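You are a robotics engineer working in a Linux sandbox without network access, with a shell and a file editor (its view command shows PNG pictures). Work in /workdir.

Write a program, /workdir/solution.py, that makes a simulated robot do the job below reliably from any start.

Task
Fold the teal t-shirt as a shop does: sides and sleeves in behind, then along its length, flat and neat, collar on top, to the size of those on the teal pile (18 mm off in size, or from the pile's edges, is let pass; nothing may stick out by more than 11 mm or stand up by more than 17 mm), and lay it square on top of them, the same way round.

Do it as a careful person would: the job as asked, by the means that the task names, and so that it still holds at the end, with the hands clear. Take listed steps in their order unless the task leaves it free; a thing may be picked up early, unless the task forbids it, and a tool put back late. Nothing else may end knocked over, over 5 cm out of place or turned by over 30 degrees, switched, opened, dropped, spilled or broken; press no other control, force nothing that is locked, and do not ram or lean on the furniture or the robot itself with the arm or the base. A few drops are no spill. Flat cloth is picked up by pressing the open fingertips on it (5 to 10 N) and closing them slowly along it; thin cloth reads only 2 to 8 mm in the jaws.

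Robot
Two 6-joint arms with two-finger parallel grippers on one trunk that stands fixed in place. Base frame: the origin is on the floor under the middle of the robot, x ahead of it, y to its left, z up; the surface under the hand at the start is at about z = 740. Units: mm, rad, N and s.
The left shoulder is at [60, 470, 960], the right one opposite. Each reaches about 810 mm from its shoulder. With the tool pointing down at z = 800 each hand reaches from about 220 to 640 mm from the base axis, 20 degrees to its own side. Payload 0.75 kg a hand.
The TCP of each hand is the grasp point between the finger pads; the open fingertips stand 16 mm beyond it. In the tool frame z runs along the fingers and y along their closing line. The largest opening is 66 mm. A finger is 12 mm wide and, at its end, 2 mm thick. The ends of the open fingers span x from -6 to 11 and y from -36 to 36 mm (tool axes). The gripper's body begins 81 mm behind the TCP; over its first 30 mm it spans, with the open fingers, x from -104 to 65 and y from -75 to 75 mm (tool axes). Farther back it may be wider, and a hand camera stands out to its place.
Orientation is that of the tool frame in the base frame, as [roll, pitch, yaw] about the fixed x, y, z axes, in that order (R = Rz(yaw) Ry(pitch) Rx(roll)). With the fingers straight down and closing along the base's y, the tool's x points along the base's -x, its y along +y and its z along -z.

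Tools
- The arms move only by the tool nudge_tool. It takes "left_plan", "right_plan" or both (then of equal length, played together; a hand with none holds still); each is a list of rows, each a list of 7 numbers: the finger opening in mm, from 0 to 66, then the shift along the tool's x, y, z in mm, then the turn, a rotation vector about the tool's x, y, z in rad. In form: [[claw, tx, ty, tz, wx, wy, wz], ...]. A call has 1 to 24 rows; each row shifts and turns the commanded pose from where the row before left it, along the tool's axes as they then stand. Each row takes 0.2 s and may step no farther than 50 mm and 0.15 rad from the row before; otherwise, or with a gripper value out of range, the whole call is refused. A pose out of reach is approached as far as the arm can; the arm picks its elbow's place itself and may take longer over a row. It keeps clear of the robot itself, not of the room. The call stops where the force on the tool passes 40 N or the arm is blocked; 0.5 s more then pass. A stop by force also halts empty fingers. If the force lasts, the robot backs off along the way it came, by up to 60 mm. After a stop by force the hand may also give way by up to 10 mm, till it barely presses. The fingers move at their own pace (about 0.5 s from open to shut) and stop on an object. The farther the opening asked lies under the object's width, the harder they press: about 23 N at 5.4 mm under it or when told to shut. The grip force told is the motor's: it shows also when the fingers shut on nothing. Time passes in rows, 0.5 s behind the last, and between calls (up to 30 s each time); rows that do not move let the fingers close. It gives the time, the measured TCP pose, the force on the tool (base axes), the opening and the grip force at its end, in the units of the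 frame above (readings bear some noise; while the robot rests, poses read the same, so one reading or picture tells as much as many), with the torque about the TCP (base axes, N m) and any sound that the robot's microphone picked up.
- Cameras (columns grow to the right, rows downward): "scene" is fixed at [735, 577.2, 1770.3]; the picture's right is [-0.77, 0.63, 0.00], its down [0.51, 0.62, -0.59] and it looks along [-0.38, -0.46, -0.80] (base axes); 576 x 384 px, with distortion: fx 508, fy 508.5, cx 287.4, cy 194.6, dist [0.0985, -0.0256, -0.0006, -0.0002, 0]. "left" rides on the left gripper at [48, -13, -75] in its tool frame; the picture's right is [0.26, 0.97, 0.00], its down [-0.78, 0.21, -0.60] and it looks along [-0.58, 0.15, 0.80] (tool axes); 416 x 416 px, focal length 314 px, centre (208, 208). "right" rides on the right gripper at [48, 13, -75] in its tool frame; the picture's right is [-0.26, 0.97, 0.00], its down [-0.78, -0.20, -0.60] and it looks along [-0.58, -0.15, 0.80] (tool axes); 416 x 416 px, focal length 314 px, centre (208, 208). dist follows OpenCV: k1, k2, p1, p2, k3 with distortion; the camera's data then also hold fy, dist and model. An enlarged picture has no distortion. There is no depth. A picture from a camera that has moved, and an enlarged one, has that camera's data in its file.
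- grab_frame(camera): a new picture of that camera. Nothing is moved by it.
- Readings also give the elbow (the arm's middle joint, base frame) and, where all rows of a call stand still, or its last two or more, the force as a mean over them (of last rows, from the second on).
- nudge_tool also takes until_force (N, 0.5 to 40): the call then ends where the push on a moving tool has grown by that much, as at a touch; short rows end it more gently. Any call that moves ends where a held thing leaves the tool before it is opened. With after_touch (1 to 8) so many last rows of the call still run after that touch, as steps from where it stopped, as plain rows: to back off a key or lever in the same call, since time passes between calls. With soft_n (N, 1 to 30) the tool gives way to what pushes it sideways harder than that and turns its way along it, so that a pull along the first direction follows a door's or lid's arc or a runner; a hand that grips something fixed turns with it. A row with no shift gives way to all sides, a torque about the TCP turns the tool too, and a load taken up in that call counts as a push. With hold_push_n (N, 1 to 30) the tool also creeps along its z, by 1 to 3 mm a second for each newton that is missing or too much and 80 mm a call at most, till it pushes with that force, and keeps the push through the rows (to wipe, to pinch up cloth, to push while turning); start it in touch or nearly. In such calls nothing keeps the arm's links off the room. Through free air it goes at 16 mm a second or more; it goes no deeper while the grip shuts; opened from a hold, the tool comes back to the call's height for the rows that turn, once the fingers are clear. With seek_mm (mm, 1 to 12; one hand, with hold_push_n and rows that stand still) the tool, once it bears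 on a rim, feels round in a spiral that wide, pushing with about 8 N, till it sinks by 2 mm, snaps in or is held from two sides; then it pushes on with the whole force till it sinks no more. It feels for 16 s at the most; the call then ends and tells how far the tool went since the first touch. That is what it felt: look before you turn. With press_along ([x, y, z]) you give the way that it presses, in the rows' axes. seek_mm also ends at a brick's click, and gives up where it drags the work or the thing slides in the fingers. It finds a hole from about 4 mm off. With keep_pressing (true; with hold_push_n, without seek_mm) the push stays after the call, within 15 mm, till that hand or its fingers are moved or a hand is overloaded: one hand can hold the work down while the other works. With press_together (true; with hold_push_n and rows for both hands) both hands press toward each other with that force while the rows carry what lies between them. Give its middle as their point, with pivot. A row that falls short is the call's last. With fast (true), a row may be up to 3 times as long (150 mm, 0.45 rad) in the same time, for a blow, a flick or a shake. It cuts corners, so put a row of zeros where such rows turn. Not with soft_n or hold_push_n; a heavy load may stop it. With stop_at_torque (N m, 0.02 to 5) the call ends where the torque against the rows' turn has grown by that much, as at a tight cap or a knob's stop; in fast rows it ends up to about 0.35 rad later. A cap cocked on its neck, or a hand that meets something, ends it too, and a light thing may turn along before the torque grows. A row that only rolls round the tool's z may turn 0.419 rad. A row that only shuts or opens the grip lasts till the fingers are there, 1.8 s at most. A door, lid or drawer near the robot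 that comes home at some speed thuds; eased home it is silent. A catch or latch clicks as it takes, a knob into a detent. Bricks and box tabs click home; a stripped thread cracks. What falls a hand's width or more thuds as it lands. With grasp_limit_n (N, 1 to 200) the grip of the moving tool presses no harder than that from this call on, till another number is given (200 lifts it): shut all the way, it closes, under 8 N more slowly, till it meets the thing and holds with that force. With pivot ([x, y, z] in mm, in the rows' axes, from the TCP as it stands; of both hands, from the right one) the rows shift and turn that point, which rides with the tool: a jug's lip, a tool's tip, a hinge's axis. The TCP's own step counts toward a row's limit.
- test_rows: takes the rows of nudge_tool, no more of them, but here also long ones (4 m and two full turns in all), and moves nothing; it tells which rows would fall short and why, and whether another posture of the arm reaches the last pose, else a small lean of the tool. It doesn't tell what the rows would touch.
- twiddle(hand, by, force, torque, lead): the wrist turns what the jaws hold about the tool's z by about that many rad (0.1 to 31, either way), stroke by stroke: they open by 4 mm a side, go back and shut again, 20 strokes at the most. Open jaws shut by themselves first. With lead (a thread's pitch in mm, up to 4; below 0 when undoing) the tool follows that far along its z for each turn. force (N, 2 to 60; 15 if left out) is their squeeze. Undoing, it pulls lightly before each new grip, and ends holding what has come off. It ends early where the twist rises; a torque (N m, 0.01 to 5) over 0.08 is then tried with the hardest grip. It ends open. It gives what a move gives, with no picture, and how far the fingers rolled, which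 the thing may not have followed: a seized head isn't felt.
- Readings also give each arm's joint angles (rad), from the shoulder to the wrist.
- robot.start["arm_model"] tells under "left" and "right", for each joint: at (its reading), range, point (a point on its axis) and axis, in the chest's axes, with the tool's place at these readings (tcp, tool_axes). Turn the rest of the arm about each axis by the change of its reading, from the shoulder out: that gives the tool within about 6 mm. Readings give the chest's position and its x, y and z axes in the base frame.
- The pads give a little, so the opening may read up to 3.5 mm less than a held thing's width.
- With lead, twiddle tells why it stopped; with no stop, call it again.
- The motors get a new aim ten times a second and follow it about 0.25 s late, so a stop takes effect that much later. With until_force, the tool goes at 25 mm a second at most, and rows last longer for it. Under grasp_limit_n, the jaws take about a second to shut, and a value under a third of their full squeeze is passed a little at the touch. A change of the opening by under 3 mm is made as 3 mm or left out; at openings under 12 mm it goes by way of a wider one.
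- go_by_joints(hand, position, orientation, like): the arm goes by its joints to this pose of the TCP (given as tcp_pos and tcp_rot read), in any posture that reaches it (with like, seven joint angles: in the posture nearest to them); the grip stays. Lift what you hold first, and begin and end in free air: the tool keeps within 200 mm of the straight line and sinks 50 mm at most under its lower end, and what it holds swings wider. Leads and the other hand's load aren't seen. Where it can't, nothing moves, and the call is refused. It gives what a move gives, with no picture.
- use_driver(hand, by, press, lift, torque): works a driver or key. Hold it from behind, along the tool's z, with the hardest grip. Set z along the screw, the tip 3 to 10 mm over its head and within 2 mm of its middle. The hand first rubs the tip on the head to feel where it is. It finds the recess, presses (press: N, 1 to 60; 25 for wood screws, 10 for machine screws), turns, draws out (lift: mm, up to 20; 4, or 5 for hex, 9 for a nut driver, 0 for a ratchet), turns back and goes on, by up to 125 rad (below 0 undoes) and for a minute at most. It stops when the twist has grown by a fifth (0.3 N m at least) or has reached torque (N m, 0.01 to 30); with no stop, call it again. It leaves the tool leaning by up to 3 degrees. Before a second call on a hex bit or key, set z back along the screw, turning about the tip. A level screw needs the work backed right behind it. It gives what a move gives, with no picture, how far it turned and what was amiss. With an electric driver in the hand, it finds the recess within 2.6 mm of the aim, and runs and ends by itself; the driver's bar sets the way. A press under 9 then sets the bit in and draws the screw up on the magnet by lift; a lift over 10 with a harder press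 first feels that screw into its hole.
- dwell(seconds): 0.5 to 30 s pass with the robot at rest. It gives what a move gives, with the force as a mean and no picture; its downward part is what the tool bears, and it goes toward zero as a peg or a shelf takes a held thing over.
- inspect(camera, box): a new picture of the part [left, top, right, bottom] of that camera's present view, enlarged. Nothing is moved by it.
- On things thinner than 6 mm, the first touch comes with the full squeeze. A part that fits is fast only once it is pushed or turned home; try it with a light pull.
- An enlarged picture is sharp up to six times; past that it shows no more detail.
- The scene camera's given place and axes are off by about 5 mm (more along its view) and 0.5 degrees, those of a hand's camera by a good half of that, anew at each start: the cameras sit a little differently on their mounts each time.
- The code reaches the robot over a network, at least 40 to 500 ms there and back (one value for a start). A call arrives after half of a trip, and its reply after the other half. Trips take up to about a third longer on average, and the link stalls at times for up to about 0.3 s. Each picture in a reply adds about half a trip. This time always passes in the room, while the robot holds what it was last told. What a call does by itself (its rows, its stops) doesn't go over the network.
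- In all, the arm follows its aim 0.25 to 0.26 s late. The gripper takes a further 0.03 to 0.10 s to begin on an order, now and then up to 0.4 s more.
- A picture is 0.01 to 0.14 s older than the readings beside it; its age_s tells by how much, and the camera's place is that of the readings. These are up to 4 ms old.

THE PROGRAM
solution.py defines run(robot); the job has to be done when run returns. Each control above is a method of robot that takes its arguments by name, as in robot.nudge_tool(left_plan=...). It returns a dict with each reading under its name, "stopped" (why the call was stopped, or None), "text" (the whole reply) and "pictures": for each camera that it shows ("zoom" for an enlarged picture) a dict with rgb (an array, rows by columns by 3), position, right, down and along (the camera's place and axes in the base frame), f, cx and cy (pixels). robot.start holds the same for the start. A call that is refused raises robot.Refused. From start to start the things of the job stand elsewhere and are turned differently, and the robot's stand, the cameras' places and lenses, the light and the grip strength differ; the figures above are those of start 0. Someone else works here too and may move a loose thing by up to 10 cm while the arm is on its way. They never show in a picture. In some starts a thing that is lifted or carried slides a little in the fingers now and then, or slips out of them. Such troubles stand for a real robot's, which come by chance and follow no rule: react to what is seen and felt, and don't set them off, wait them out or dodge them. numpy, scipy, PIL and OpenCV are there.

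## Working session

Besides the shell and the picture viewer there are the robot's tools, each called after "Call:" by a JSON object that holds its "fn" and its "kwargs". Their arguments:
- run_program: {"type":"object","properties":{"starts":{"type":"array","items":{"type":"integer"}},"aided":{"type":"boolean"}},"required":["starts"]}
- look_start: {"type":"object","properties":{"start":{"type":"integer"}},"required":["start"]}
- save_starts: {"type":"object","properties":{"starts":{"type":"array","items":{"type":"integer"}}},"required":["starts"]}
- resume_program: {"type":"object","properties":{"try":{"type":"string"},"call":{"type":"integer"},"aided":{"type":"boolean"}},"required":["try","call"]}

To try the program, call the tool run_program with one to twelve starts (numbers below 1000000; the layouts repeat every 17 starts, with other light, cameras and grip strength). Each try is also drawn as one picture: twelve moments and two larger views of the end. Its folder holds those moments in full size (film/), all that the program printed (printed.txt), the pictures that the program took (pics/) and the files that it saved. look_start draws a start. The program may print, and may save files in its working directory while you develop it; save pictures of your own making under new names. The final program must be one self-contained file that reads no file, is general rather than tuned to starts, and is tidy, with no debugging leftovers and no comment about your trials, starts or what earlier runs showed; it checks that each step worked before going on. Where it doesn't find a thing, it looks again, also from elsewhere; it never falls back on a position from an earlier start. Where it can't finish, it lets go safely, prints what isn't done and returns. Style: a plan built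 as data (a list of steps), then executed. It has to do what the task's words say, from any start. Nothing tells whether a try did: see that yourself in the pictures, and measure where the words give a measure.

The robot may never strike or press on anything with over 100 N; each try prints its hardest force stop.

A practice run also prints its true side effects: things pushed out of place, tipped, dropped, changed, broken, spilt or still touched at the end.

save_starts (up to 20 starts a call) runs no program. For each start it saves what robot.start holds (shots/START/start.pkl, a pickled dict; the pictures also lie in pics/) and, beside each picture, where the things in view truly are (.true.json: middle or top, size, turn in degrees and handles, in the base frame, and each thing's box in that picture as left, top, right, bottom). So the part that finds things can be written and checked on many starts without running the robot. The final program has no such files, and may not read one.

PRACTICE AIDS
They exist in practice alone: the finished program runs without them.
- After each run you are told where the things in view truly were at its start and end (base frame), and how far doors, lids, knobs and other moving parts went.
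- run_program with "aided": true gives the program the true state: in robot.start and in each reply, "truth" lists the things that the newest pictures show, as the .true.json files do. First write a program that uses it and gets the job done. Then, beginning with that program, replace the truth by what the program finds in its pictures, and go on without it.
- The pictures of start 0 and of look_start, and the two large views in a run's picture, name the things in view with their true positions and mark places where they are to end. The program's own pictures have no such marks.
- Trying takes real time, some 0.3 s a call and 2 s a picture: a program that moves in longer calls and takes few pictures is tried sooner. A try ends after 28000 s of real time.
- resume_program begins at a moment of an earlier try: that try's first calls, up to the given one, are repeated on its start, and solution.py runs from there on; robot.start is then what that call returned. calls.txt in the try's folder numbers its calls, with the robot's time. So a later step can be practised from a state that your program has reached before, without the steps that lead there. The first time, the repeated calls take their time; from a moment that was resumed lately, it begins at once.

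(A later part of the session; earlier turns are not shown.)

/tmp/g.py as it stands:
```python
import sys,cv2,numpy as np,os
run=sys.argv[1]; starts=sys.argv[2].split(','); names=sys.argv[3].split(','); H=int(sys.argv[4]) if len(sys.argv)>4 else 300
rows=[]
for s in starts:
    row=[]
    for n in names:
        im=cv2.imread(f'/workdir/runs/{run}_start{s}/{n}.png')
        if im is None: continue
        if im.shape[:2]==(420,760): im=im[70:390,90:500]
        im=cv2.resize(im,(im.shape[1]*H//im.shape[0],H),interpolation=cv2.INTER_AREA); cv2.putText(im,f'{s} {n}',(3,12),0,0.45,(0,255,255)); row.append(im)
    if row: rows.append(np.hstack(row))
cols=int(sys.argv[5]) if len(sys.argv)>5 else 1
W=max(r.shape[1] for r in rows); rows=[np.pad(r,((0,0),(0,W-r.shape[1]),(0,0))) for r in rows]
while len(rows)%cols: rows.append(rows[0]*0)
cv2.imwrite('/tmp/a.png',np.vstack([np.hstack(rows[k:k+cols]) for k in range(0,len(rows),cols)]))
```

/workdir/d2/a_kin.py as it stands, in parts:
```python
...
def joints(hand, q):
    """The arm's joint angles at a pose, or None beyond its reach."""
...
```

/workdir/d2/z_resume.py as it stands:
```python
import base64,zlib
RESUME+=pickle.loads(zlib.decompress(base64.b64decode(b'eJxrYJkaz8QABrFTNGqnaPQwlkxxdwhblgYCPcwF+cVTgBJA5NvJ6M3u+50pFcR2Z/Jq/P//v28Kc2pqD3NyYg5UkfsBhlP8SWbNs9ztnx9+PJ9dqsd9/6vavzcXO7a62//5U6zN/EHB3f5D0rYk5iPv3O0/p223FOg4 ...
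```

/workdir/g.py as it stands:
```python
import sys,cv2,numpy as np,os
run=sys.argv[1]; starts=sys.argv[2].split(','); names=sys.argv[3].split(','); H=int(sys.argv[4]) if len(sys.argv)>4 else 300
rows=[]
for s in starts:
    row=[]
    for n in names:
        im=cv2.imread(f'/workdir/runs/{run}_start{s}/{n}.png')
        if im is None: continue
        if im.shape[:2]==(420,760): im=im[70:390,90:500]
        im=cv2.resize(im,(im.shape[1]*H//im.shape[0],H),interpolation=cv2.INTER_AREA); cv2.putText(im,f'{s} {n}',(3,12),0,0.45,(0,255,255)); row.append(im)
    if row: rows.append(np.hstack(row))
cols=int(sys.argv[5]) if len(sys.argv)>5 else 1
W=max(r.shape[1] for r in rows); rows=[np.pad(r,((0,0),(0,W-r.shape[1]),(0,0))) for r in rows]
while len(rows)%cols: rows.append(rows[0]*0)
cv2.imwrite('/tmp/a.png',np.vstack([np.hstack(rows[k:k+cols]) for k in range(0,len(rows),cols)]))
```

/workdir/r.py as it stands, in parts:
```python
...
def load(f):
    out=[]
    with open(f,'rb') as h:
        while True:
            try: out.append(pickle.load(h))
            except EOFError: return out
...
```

View /tmp/a.png

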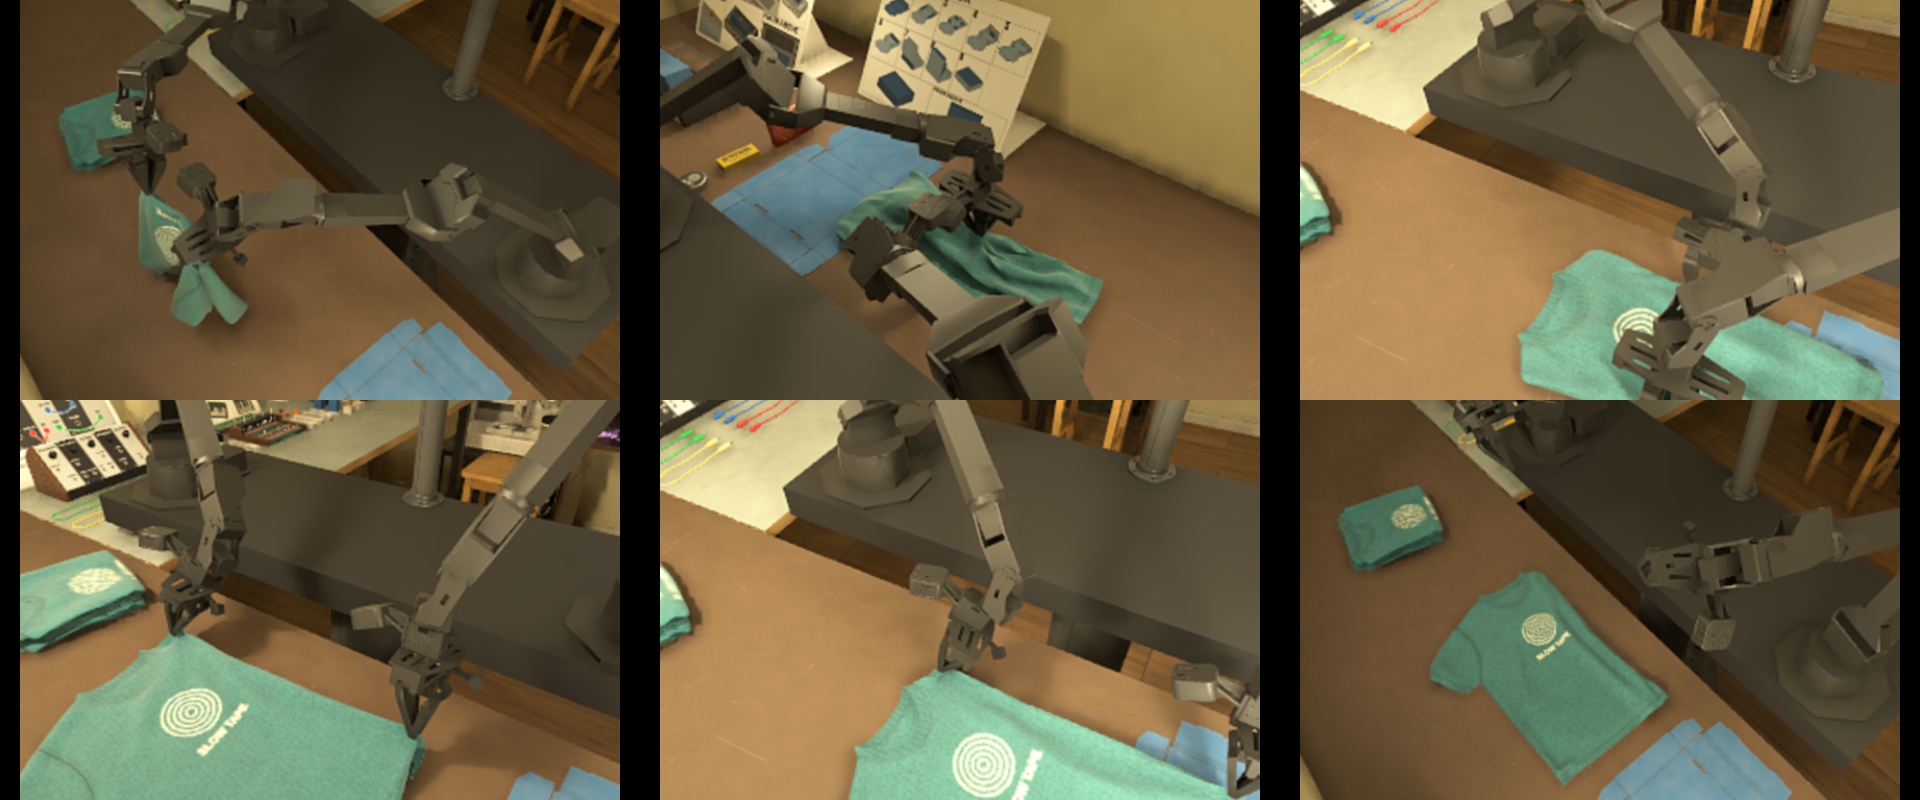

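```bash
cd /workdir; python3 g.py 014 0,1,3,4,5,6,7,9,11,13,15,16 m4 260 6; cp /tmp/a.png /tmp/a1.png; python3 g.py 014 3 m0,m1,m2,m4 300 1; python3 - <<'E'
import cv2,numpy as np
a=cv2.imread('/tmp/a1.png'); b=cv2.imread('/tmp/a.png'); W=max(a.shape[1],b.shape[1]); cv2.imwrite('/tmp/a.png',np.vstack([np.pad(i,((0,0),(0,W-i.shape[1]),(0,0))) for i in (a,b)]))
E
for s in 4 6 13 16; do echo == $s; grep -E "PILE|SLAB|PUSH|MERGED" runs/014_start$s/log.txt | sed "s/'//g;s/\.0\b//g; s/, size.*yaw/ yaw/; s/, tilt.*//" | cut -c1-150; done
```

```text
== 4
PILE [ 379. -664.] [0.93 0.37] 238.80419921875 214.29241943359375
  SLAB {centre: [375, -668, 771] yaw: -68
  SLAB {centre: [383, -658, 750] yaw: -71
PILE [ 376. -668.] 0.37 233.96563720703125 209.53395080566406
PUSH [ 3.7635e+02 -6.6754e+02  3.7000e-01] [ 3.90e+02 -2.67e+02  2.50e-01] 389 -> 14 1 38.39999999999999 [ 4.0100e+02 -2.6745e+02  1.1000e-01]
  SLAB {centre: [379, -273, 771] yaw: -82
  SLAB {centre: [387, -280, 750] yaw: -82
PILE [ 379. -278.] 0.165 233.11776733398438 216.02027893066406
PUSH [ 3.7916e+02 -2.7797e+02  1.7000e-01] [ 3.90e+02 -2.67e+02  2.50e-01] 12 -> 7 0 -59 [ 3.9539e+02 -2.7019e+02  2.3000e-01]
== 6
PILE [ 524. -635.] [0.88 0.47] 232.71527099609375 215.1058349609375
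  SLAB {centre: [523, -638, 771] yaw: -62
  SLAB {centre: [529, -629, 750] yaw: -64
PILE [ 526. -636.] 0.464 232.55105590820312 210.1903839111328
PUSH [ 5.262e+02 -6.364e+02  4.600e-01] [ 3.90e+02 -2.87e+02  2.50e-01] 373 -> 5 1 0 [ 3.8529e+02 -2.8680e+02  2.0000e-01]
  SLAB {centre: [396, -289, 771] yaw: -77
  SLAB {centre: [409, -291, 750] yaw: -78
PILE [ 399. -234.] 0.046 330.1299133300781 242.53396606445312
MERGED
== 13
PILE [ 454. -571.] [ 0.94 -0.34] 233.67539978027344 208.69845581054688
  SLAB {centre: [456, -570, 771] yaw: -110
  SLAB {centre: [466, -568, 750] yaw: -112
PILE [ 458. -572.] -0.359 234.0823211669922 209.503662109375
PUSH [ 4.5774e+02 -5.7203e+02 -3.6000e-01] [ 3.90e+02 -2.87e+02  2.50e-01] 296 -> 7 1 -48.00000000000001 [ 3.9492e+02 -2.8452e+02  1.9000e-01]
  SLAB {centre: [403, -282, 771] yaw: -75
  SLAB {centre: [417, -281, 750] yaw: -77
PILE [ 406. -284.] 0.23 232.98080444335938 210.7724151611328
PUSH [ 4.0626e+02 -2.8447e+02  2.3000e-01] [ 3.90e+02 -2.87e+02  2.50e-01] 8 -> 1 2 -3.9333333333333327 [ 3.8859e+02 -2.8790e+02  2.5000e-01]
PUSH [ 4.0626e+02 -2.8447e+02  2.3000e-01] [ 4.5774e+02 -5.7203e+02 -3.6000e-01] 301 -> 12 3 -9.599999999999998 [ 4.5055e+02 -5.6988e+02 -4.2000e-01]
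  SLAB {centre: [414, -545, 771] yaw: -124
  SLAB {centre: [425, -543, 750] yaw: -119
PILE [ 427. -552.] -0.629 260.70709228515625 247.1791534423828
PUSH [ 426.87 -552.18   -0.63] [ 4.5774e+02 -5.7203e+02 -3.6000e-01] 49 -> 2 0 -43.26666666666667 [ 4.5827e+02 -5.7337e+02 -3.6000e-01]
  SLAB {centre: [414, -545, 771] yaw: -124
  SLAB {centre: [425, -543, 750] yaw: -119
PILE [ 437. -572.] -0.418 261.35009765625 223.17308044433594
PUSH [ 4.3725e+02 -5.7244e+02 -4.2000e-01] [ 4.5774e+02 -5.7203e+02 -3.6000e-01] 22 -> 5 0 -59 [ 4.5916e+02 -5.7439e+02 -3.6000e-01]
== 16
PILE [ 493. -499.] [0.89 0.45] 236.8968963623047 228.40609741210938
  SLAB {centre: [495, -508, 771] yaw: -59
  SLAB {centre: [500, -499, 750] yaw: -62
PILE [ 497. -506.] 0.519 235.66598510742188 210.61094665527344
PUSH [ 497.38 -505.92    0.52] [ 3.90e+02 -2.67e+02  2.50e-01] 260 -> 6 1 4.799999999999999 [ 3.9644e+02 -2.6554e+02  1.8000e-01]
  SLAB {centre: [392, -269, 771] yaw: -75
  SLAB {centre: [405, -267, 750] yaw: -76
PILE [ 395. -268.] 0.266 234.52528381347656 210.8447265625
PUSH [ 3.9524e+02 -2.6821e+02  2.7000e-01] [ 3.90e+02 -2.67e+02  2.50e-01] 4 -> 3 2 23.599999999999994 [ 3.8944e+02 -2.6973e+02  2.5000e-01]
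```

View /tmp/a.png

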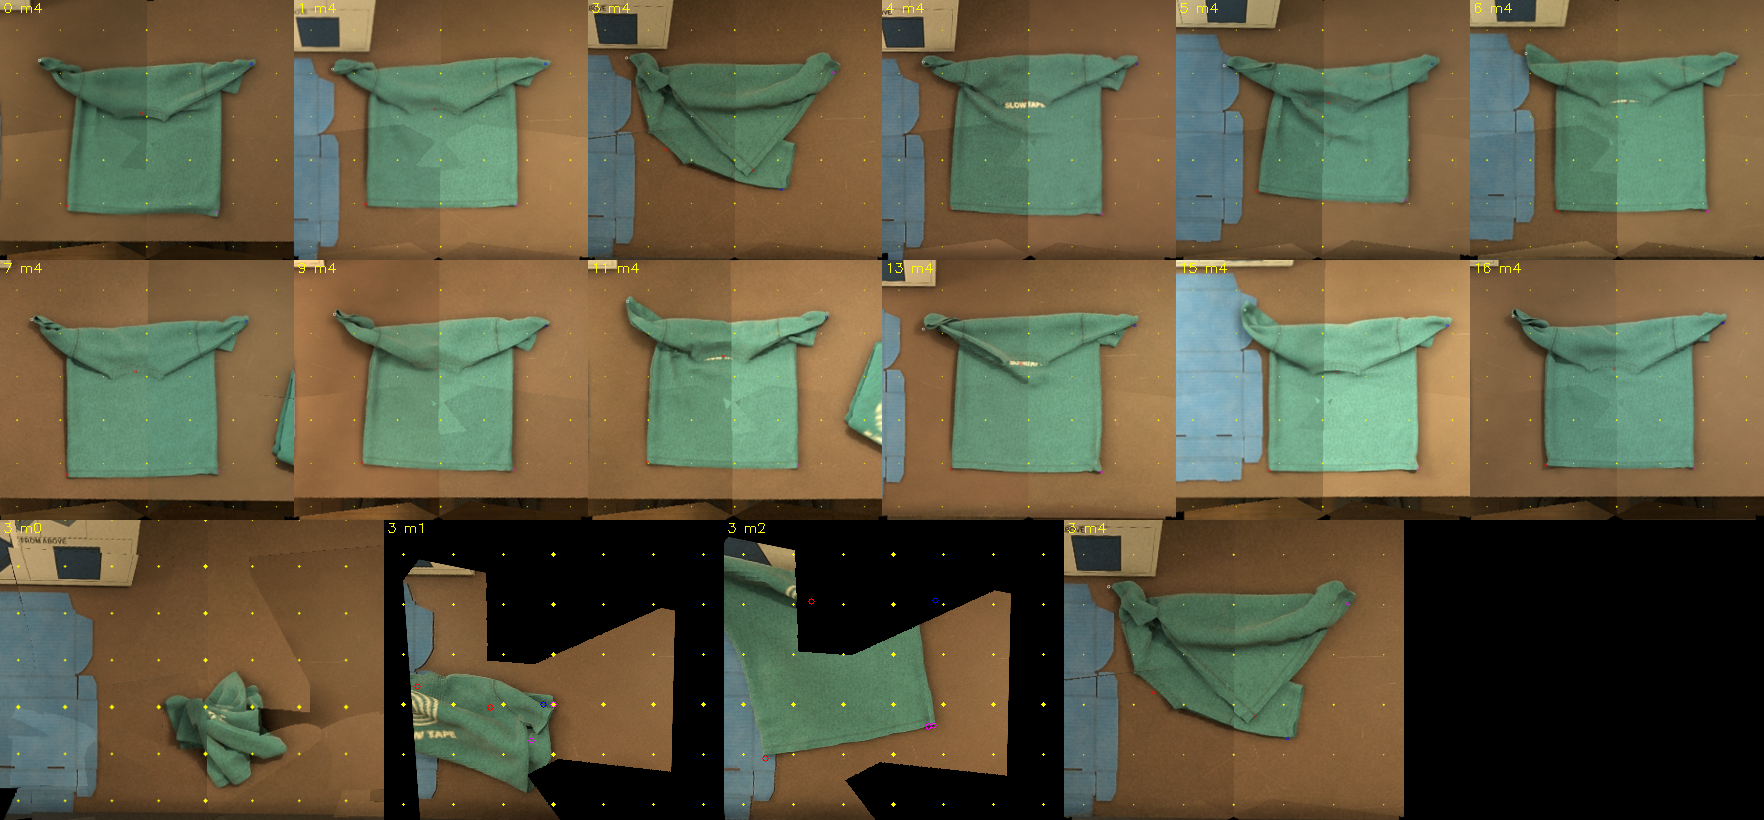

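```bash
cd /workdir; tail -5 runs/014_start1/calls.txt | cut -c1-400; python3 - <<'E'
import pickle,numpy as np,solution as S
np.set_printoptions(suppress=True,precision=2,linewidth=200)
def st(s):
    f=open(f'runs/014_start{s}/states.pkl','rb'); o=[]
    while 1:
        try:o.append(pickle.load(f))
        except EOFError: return o
for e in st(1)[-6:]:
    q=np.array(e['cmd']['right']); print(e['t'],q,np.array(e['pos'][1]),S.joints('right',q))
for e in st(13)[-6:]:
    q=np.array(e['cmd']['right']); print(e['t'],q,np.array(e['pos'][1]),S.joints('right',q))
E
grep -n "pinch miss" runs/014_start{0,7,15,9,11}/log.txt | awk -F: '{print $1,$3}' | sed 's/runs.014_//;s/.log.txt//' | tail -42 | cut -c1-75 | paste - -
```

```text
95 242.8 s nudge_tool
96 244.6 s nudge_tool
97 245.9 s nudge_tool
98 247.2 s nudge_tool
99 248.3 s nudge_tool
241.7 [ 489.84 -104.51  765.18   -0.23    0.05    1.54] [472.8 -97.9 782.3] [ 0.64  1.18  0.6   0.18  1.52 -0.92]
242.8 [ 506.68 -111.12  748.01   -0.19    0.09    1.54] [ 488.8 -105.1  761.3] [ 0.61  1.19  0.62  0.18  1.43 -0.96]
244.6 [ 542.33 -111.1   748.2    -0.08    0.17    1.54] [ 523.7 -105.6  762.2] [ 0.58  1.21  0.59  0.19  1.32 -1.01]
245.9 [ 542.32 -111.37  818.26   -0.07    0.17    1.54] [ 526.9 -103.3  825.3] [ 0.58  1.1   0.56  0.19  1.45 -0.98]
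247.2 [ 542.29 -111.42  848.3    -0.06    0.18    1.54] [ 524.7 -104.8  838.3] [ 0.58  1.05  0.57  0.19  1.47 -0.97]
248.3 [ 542.24 -111.48  878.34   -0.04    0.2     1.53] [ 525.  -105.   846.5] [ 0.58  1.01  0.55  0.19  1.51 -0.96]
346.4 [ 488.75 -578.09 1183.58    0.89   -0.23   -3.19] [ 506.6 -581.7 1142. ] [-0.25 -0.24  1.68  0.    0.78  2.95]
352.1 [ 374.39 -565.73 1038.33    0.64   -0.2    -0.26] [ 388.7 -565.1 1032. ] [-0.29 -0.5   2.26 -0.01  0.7  -0.03]
357.5 [ 252.41 -553.26  924.61    0.39   -0.17    2.67] [ 267.5 -554.1  921.9] [-0.41 -0.7   2.69 -0.    0.72 -3.07]
358.5 [ 255.41 -554.67  887.28    0.39   -0.17    2.67] [ 270.1 -556.   871.6] [-0.41 -0.58  2.77 -0.    0.52 -3.07]
359.3 [ 258.39 -556.13  849.76    0.39   -0.17    2.67] [ 270.1 -556.   871.4] [-0.41 -0.4   2.83 -0.01  0.28 -3.07]
360.0 [ 269.46 -561.65  816.5     0.44   -0.19    2.67] [ 270.  -556.   871.3] [-0.41 -0.16  2.87 -3.03  0.04 -0.04]
start0    pinch miss [ 3.22 -5.97  6.24  0.02 -0.    0.  ]	start0    pinch miss [ 5.610e+00  9.030e+00  1.195e+01  2.000e-02  2.000e-0
start0    pinch miss [ 0.99 -4.18  2.09  0.01 -0.01 -0.  ]	start0    pinch miss [ 1.95  5.83  3.91  0.01  0.02 -0.  ]
start0    pinch miss [ 4.47 -4.07  5.41  0.02 -0.01 -0.  ]	start0    pinch miss [ 3.92  6.32  8.95  0.02  0.02 -0.01]
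start7    pinch miss [ 1.47 -2.61  1.9   0.01 -0.01 -0.  ]	start7    pinch miss [-0.17  4.38  0.54  0.02  0.02 -0.  ]
start7    pinch miss [ 4.29  0.59  0.14  0.02  0.02 -0.01]	start7    pinch miss [ 0.11 -2.55  3.08  0.01 -0.01 -0.  ]
start7    pinch miss [ 1.93  3.24  0.7   0.02  0.02 -0.  ]	start7    pinch miss [ 3.69 -3.99  5.6   0.02 -0.01 -0.  ]
start7    pinch miss [6.98 7.04 5.74 0.02 0.02 0.  ]	start7    pinch miss [ 3.83 -1.85  2.04  0.02 -0.01 -0.  ]
start7    pinch miss [ 3.59  0.16 -0.47  0.02  0.01 -0.01]	start7    pinch miss [ 5.78  0.09  5.28  0.02 -0.01  0.01]
start7    pinch miss [ 8.55  5.46  5.77  0.02  0.02 -0.01]	start15    pinch miss [ 1.07 -7.25  5.45  0.01 -0.02  0.01]
start15    pinch miss [ 0.98  4.64  3.1   0.02  0.01 -0.  ]	start15    pinch miss [ 3.15  1.97  2.81  0.02  0.01 -0.01]
start15    pinch miss [ 0.37 -3.96  3.96  0.02 -0.02  0.  ]	start15    pinch miss [ 1.62  1.71  3.29  0.02  0.01 -0.  ]
start15    pinch miss [ 4.16 -2.65  6.19  0.02 -0.02  0.01]	start15    pinch miss [ 6.850e+00  5.260e+00  1.022e+01  2.000e-02  1.000e-
start15    pinch miss [ 5.34 -1.24  6.48  0.02 -0.02  0.01]	start15    pinch miss [ 4.18 -1.27  3.39  0.01  0.01 -0.01]
start15    pinch miss [ 5.8  -1.21  5.59  0.02 -0.02  0.01]	start15    pinch miss [ 7.07  6.05  6.94  0.02  0.01 -0.01]
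start9    pinch miss [ 1.41 -2.79  1.29  0.02 -0.01  0.  ]	start9    pinch miss [ 0.55  4.47 -0.2   0.01  0.02 -0.  ]
start9    pinch miss [ 1.66  1.75 -0.6   0.02  0.01 -0.01]	start9    pinch miss [ 0.33 -2.28  1.25  0.01 -0.01  0.  ]
start9    pinch miss [-0.22  2.87  0.54  0.02  0.02 -0.  ]	start9    pinch miss [ 7.52  0.9   1.59  0.01 -0.01  0.01]
start9    pinch miss [ 6.09  9.11  5.81  0.02  0.04 -0.02]	start11    pinch miss [ 0.83 -2.09  0.46  0.01 -0.01  0.  ]
start11    pinch miss [-2.63  4.06  2.11  0.    0.02 -0.  ]	start11    pinch miss [ 3.61  3.39  2.    0.01  0.02 -0.  ]
start11    pinch miss [ 0.16 -2.63  1.28  0.01 -0.02  0.01]	start11    pinch miss [ 1.07  3.89  2.12  0.01  0.02 -0.  ]
start11    pinch miss [ 2.72 -2.25  3.58  0.   -0.01 -0.  ]	start11    pinch miss [ 6.2   8.01  8.38  0.01  0.02 -0.01]
```

```bash
cd /workdir; cat b.sh; wc -l d2/*.py; cat d2/a_kin.py d2/b_arms.py
```

```text
#!/bin/bash
cd /workdir; ./mk.sh d2/a_kin.py d2/c_view.py d2/b_arms.py d2/d_shape.py d2/dev.py d2/z_resume.py d2/f_help.py "$@"
  161 d2/a_kin.py
  103 d2/b_arms.py
  195 d2/c_view.py
   18 d2/d_shape.py
   52 d2/dev.py
  127 d2/e10.py
  102 d2/e11.py
   43 d2/e5.py
   50 d2/e6.py
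   31 d2/e7.py
  103 d2/e8.py
  123 d2/e9.py
   67 d2/f_help.py
   39 d2/g_pile.py
    2 d2/z_resume.py
 1216 total
import numpy as np
import cv2
from scipy import ndimage, optimize
from scipy.spatial.transform import Rotation

HANDS = ('left', 'right')
UP = np.array([0., 0., 1.])
TABLE = 740.
SHOULDER = {'left': np.array([60., 470., 960.]), 'right': np.array([60., -470., 960.])}
UPPER_ARM, FOREARM, WRIST, BEND = 305.85, 300., 199.7, 0.196
LIMITS = np.array([[-2.95, 2.95], [-1.7, 1.21], [0.55, 3.], [-2.3, 2.3], [0.15, 2.1], [-2.9, 2.9]])
FINGERTIP, OPEN = 16., 66.
CAMERA = {'left': (np.array([48., -13., -75.]), np.array([[.26, .97, 0.], [-.78, .21, -.6], [-.58, .15, .8]]).T),
          'right': (np.array([48., 13., -75.]), np.array([[-.26, .97, 0.], [-.78, -.2, -.6], [-.58, -.15, .8]]).T)}


def unit(v):
    v = np.asarray(v, float)
    return v / max(np.linalg.norm(v), 1e-9)


def way(angle):
    return np.array([np.cos(angle), np.sin(angle)])


def angle_of(v):
    return float(np.arctan2(v[1], v[0]))


def across(v):
    return np.array([-v[1], v[0]])


def wrap(angle):
    return (angle + np.pi) % (2 * np.pi) - np.pi


def turn(vector):
    return Rotation.from_rotvec(vector).as_matrix()


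def at(xy, height):
    return np.array([xy[0], xy[1], TABLE + height])


def azimuth(hand, p):
    return angle_of(np.asarray(p[:2]) - SHOULDER[hand][:2])


def pose(p, lean=(0., 0.), yaw=0.):
    """A tool pose as six numbers: its place, the way its fingers lean from straight down, and its yaw."""
    return np.array([*p, *lean, yaw], float)


def axes(q):
    return turn([q[4], -q[3], 0.]) @ turn([0., 0., q[5]]) @ np.diag([-1., 1., -1.])


def pose_of(hand, p, rot):
    z = rot[:, 2]
    lean = unit(z[:2]) * np.arccos(np.clip(-z[2], -1, 1))
    y = turn([lean[1], -lean[0], 0.]).T @ rot[:, 1]
    ahead = azimuth(hand, p - WRIST * z)
    return pose(p, lean, ahead + wrap(angle_of(y) - np.pi / 2 - ahead))


def joints(hand, q):
    """The arm's joint angles at a pose, or None beyond its reach."""
    rot = axes(q)
    w = q[:3] - rot[:, 2] * WRIST - SHOULDER[hand]
    d = np.linalg.norm(w)
    if not 60 < d < UPPER_ARM + FOREARM - 0.5:
        return None
    rise = np.arctan2(w[2], np.hypot(w[0], w[1]))
    upper = rise + np.arccos((UPPER_ARM ** 2 + d * d - FOREARM ** 2) / (2 * UPPER_ARM * d))
    fore = rise - np.arccos((FOREARM ** 2 + d * d - UPPER_ARM ** 2) / (2 * FOREARM * d))
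    m = (turn([0., 0., angle_of(w)]) @ turn([0., -fore, 0.])).T @ rot @ np.array([[0, 0, -1.], [0, 1, 0], [1, 0, 0]])
    wrist = np.arctan2(m[1, 0], -m[2, 0]), np.arccos(np.clip(m[0, 0], -1, 1)), np.arctan2(m[0, 1], m[0, 2])
    return np.array([angle_of(w), np.pi / 2 - upper - BEND, upper + BEND - fore, *wrist])


def tool_at(shoulder, j):
    """The TCP's place and axes at these joint angles; takes one posture or many."""
    base, upper, fore = j[..., 0], j[..., 1] + BEND, j[..., 1] + j[..., 2] - np.pi / 2
    out = UPPER_ARM * np.sin(upper) + FOREARM * np.cos(fore)
    wrist = np.stack([out * np.cos(base), out * np.sin(base), UPPER_ARM * np.cos(upper) - FOREARM * np.sin(fore)], -1)
    rot = (Rotation.from_euler('ZY', np.stack([base, fore], -1)) * Rotation.from_euler('XYX', j[..., 3:])).as_matrix()
    rot = rot @ np.array([[0, 0, 1.], [0, 1, 0], [-1, 0, 0]])
    return shoulder + wrist + WRIST * rot[..., 2], rot


def shifted(hand, q, offsets):
    """The pose that the tool has if the joints stand off by these angles."""
    j = joints(hand, q)
    if j is None:
        return q
    moved = pose_of(hand, *tool_at(SHOULDER[hand], j + offsets))
    moved[5] = q[5] + wrap(moved[5] - q[5])
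    return moved


def reaches(hand, q):
    j = joints(hand, q)
    return j is not None and np.minimum(j - LIMITS[:, 0], LIMITS[:, 1] - j).min() > 0


def spare(hand, q):
    """The least angle that any joint has to spare at a pose; below zero out of reach."""
    j = joints(hand, q)
    return -9. if j is None else np.minimum(j - LIMITS[:, 0], LIMITS[:, 1] - j).min()


def leaning_out(hand, xy, posed):
    """The first pose that the arm reaches as the lean that is added to it grows outward."""
    outward, best = way(azimuth(hand, xy)), None
    for extra in np.arange(0., 2.2, 0.02):
        q = posed(extra * outward)
        j = joints(hand, q)
        if j is not None and j[1] < LIMITS[1, 1] and j[2] > LIMITS[2, 0] and j[4] < LIMITS[4, 1]:
            return q
    return posed(0. * outward)


def within_reach(hand, q):
    """The pose, leaning outward as far as the arm needs to get there."""
    return leaning_out(hand, q, lambda extra: pose(q[:3], q[3:5] + extra, q[5]))


def fingers_at(hand, xy, height, yaw, lean=(0., 0.)):
    """The pose with the fingertips at this place, leaning outward as far as the arm needs."""
    def posed(extra):
        q = pose(at(xy, height), lean + extra, yaw)
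        return q - pose(FINGERTIP * axes(q)[:, 2])
    return leaning_out(hand, xy, posed)


def looking(hand, eye, target, down):
    """The pose that puts a hand's camera at eye, looking at target, with the picture's bottom toward down."""
    along = unit(np.asarray(target, float) - eye)
    down = np.append(down, 0.)
    down = unit(down - along * (down @ along))
    u, _, v = np.linalg.svd(CAMERA[hand][1])
    rot = np.column_stack([np.cross(down, along), down, along]) @ (u @ v).T
    return pose_of(hand, np.asarray(eye, float) - rot @ CAMERA[hand][0], rot)


def pinch_pose(hand, xy, line, height=0., yaw_near=None, lean_along=None):
    """Fingertips level at xy, closing across line, leaning along it as little as reach allows."""
    ahead = azimuth(hand, xy)
    near = ahead if yaw_near is None else yaw_near
    yaws = sorted((ahead + wrap(angle_of(line) + k * np.pi - ahead) for k in (0, 1)), key=lambda a: abs(a - near))
    for tilt in np.arange(0., 0.9, 0.05):
        for yaw in yaws:
            for lean in (tilt, -tilt) if tilt < 0.56 else (tilt,):
                q = pose(at(xy, height), way(yaw) * lean, yaw)
                q[:3] -= FINGERTIP * axes(q)[:, 2]
                if reaches(hand, q + pose([0, 0, 60])) and reaches(hand, q + pose([0, 0, -15])):
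                    return q
    return None


class Trouble(Exception):
    """A step did not have its effect."""


def twist(a, b):
    return 20 * Rotation.from_matrix(axes(a).T @ axes(a + (b - a) / 20)).magnitude()


def apart(a, b):
    return np.linalg.norm((a - b)[:3]) + 200 * Rotation.from_matrix(axes(a).T @ axes(b)).magnitude()


class Arms:
    """Moves the hands along true poses in the base frame, and looks through their cameras."""

    def __init__(self, robot):
        self.robot, self.reading, self.calibration = robot, robot.start, Calibration()
        self.command = {h: self.read(h) for h in HANDS}
        self.gap = {h: OPEN if self.reading[h + '_finger_gap'] > 15 else 0. for h in HANDS}

    def read(self, hand):
        rot = Rotation.from_euler('xyz', self.reading[hand + '_tcp_rot']).as_matrix()
        return pose_of(hand, np.array(self.reading[hand + '_tcp_pos'], float), rot)

    def where(self, hand):
        return shifted(hand, self.read(hand), self.calibration.offsets(hand))

    def aim(self, hand, rise=0.):
        return shifted(hand, self.command[hand], self.calibration.offsets(hand)) + pose([0, 0, rise])

    def command_for(self, hand, q):
        return shifted(hand, within_reach(hand, q), -self.calibration.offsets(hand))

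    def holds(self, hand):
        return self.gap[hand] == 0 and self.reading[hand + '_finger_gap'] > 0.5

    def view(self, hand):
        view = View(hand, self.robot.grab_frame(camera=hand)['pictures'][hand], self.read(hand))
        self.calibration.correct([view])
        lag = (self.read(hand) - self.command[hand])[:3]
        self.command[hand][:3] += lag - np.clip(lag, -10, 10)
        keep_view(view)  # DEV
        return view

    def play(self, tracks, **options):
        """Plays equally long lists of (commanded pose, gap), one for each hand named."""
        count, done, short = len(next(iter(tracks.values()))), 0, 0
        while done < count:
            size, plans = min(24, count - done), {}
            for hand, track in tracks.items():
                before, rows = self.command[hand], []
                for q, gap in track[done:done + size]:
                    rot = axes(before)
                    rows.append([float(v) for v in (gap, *(rot.T @ (q - before)[:3]),
                                                    *Rotation.from_matrix(rot.T @ axes(q)).as_rotvec())])
                    before = q
                plans[hand + '_plan'] = rows
            self.reading = self.robot.nudge_tool(**plans, **options)
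            off = [max(apart(self.read(h), track[done + k][0]) for h, track in tracks.items()) for k in range(size)]
            last = size - 1 if off[-1] < 60 else int(np.argmin(off))
            for hand, track in tracks.items():
                self.command[hand], self.gap[hand] = track[done + last][0].copy(), track[done + last][1]
            note_move(self, tracks, off[-1])  # DEV
            short += off[-1] >= 60
            if self.reading['stopped'] or short > 2:
                self.command.update({h: self.read(h) for h in tracks})
                raise Trouble(self.reading['stopped'] or 'a hand fell short of its aim')
            done += last + 1

    def move(self, step=45., gaps=None, rest=0, **paths):
        """Takes the hands together through lists of poses; the fingers go to gaps as they set off."""
        gaps = {h: (gaps or {}).get(h, self.gap[h]) for h in paths}
        paths = {h: [self.aim(h)] + list(np.atleast_2d(p)) for h, p in paths.items()}
        tracks = {h: [(self.command[h], gaps[h])] for h in paths}
        for leg in range(len(next(iter(paths.values()))) - 1):
            ends = {h: (p[leg], p[leg + 1]) for h, p in paths.items()}
            count = 1 + int(max(max(np.linalg.norm((b - a)[:3]) / step, twist(a, b) / 0.125) for a, b in ends.values()))
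            for k in range(1, count + 1):
                pairs = {h: (tracks[h][-1][0], self.command_for(h, a + (b - a) * k / count)) for h, (a, b) in ends.items()}
                parts = 1 + int(max(max(np.linalg.norm((b - a)[:3]) / 49, twist(a, b) / 0.142) for a, b in pairs.values()))
                for hand, (a, b) in pairs.items():
                    tracks[hand] += [(a + (b - a) * i / parts, gaps[hand]) for i in range(1, parts + 1)]
        self.play({h: track[1:] + track[-1:] * rest for h, track in tracks.items()})

    def settle(self, **goals):
        """Makes up for what the soft joints leave between the hands and their goals."""
        self.move(**{h: self.aim(h) + pose(np.clip((q - self.where(h))[:3], -20, 20)) for h, q in goals.items()})

    def pinch(self, width, push=7., **poses):
        """Presses the open fingertips on the cloth under the poses and closes them along it."""
        self.move(gaps=dict.fromkeys(poses, width), **{h: [q + pose([0, 0, 75]), q + pose([0, 0, 16])] for h, q in poses.items()})
        goals = {h: self.command[h] + (q - self.where(h)) * [1, 1, 1, 0, 0, 0] + pose([0, 0, 3]) for h, q in poses.items()}
        down = unit(sum(axes(goal).T @ -UP for goal in goals.values()))
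        try:
            self.play({h: [(goal, width * share) for share in (1, 1, 1, 0.7, 0.35, 0)] for h, goal in goals.items()},
                      hold_push_n=push, press_along=[float(v) for v in down])
        except Trouble:
            log('   RECLOSE')  # DEV
            self.play({h: [(self.command[h] - pose([0, 0, 10]), 0.)] * 3 for h in goals})
        for hand in poses:
            self.command[hand][2] = self.read(hand)[2] - 10
            log('   pinch miss', (self.where(hand) - poses[hand]).round(2))  # DEV
```

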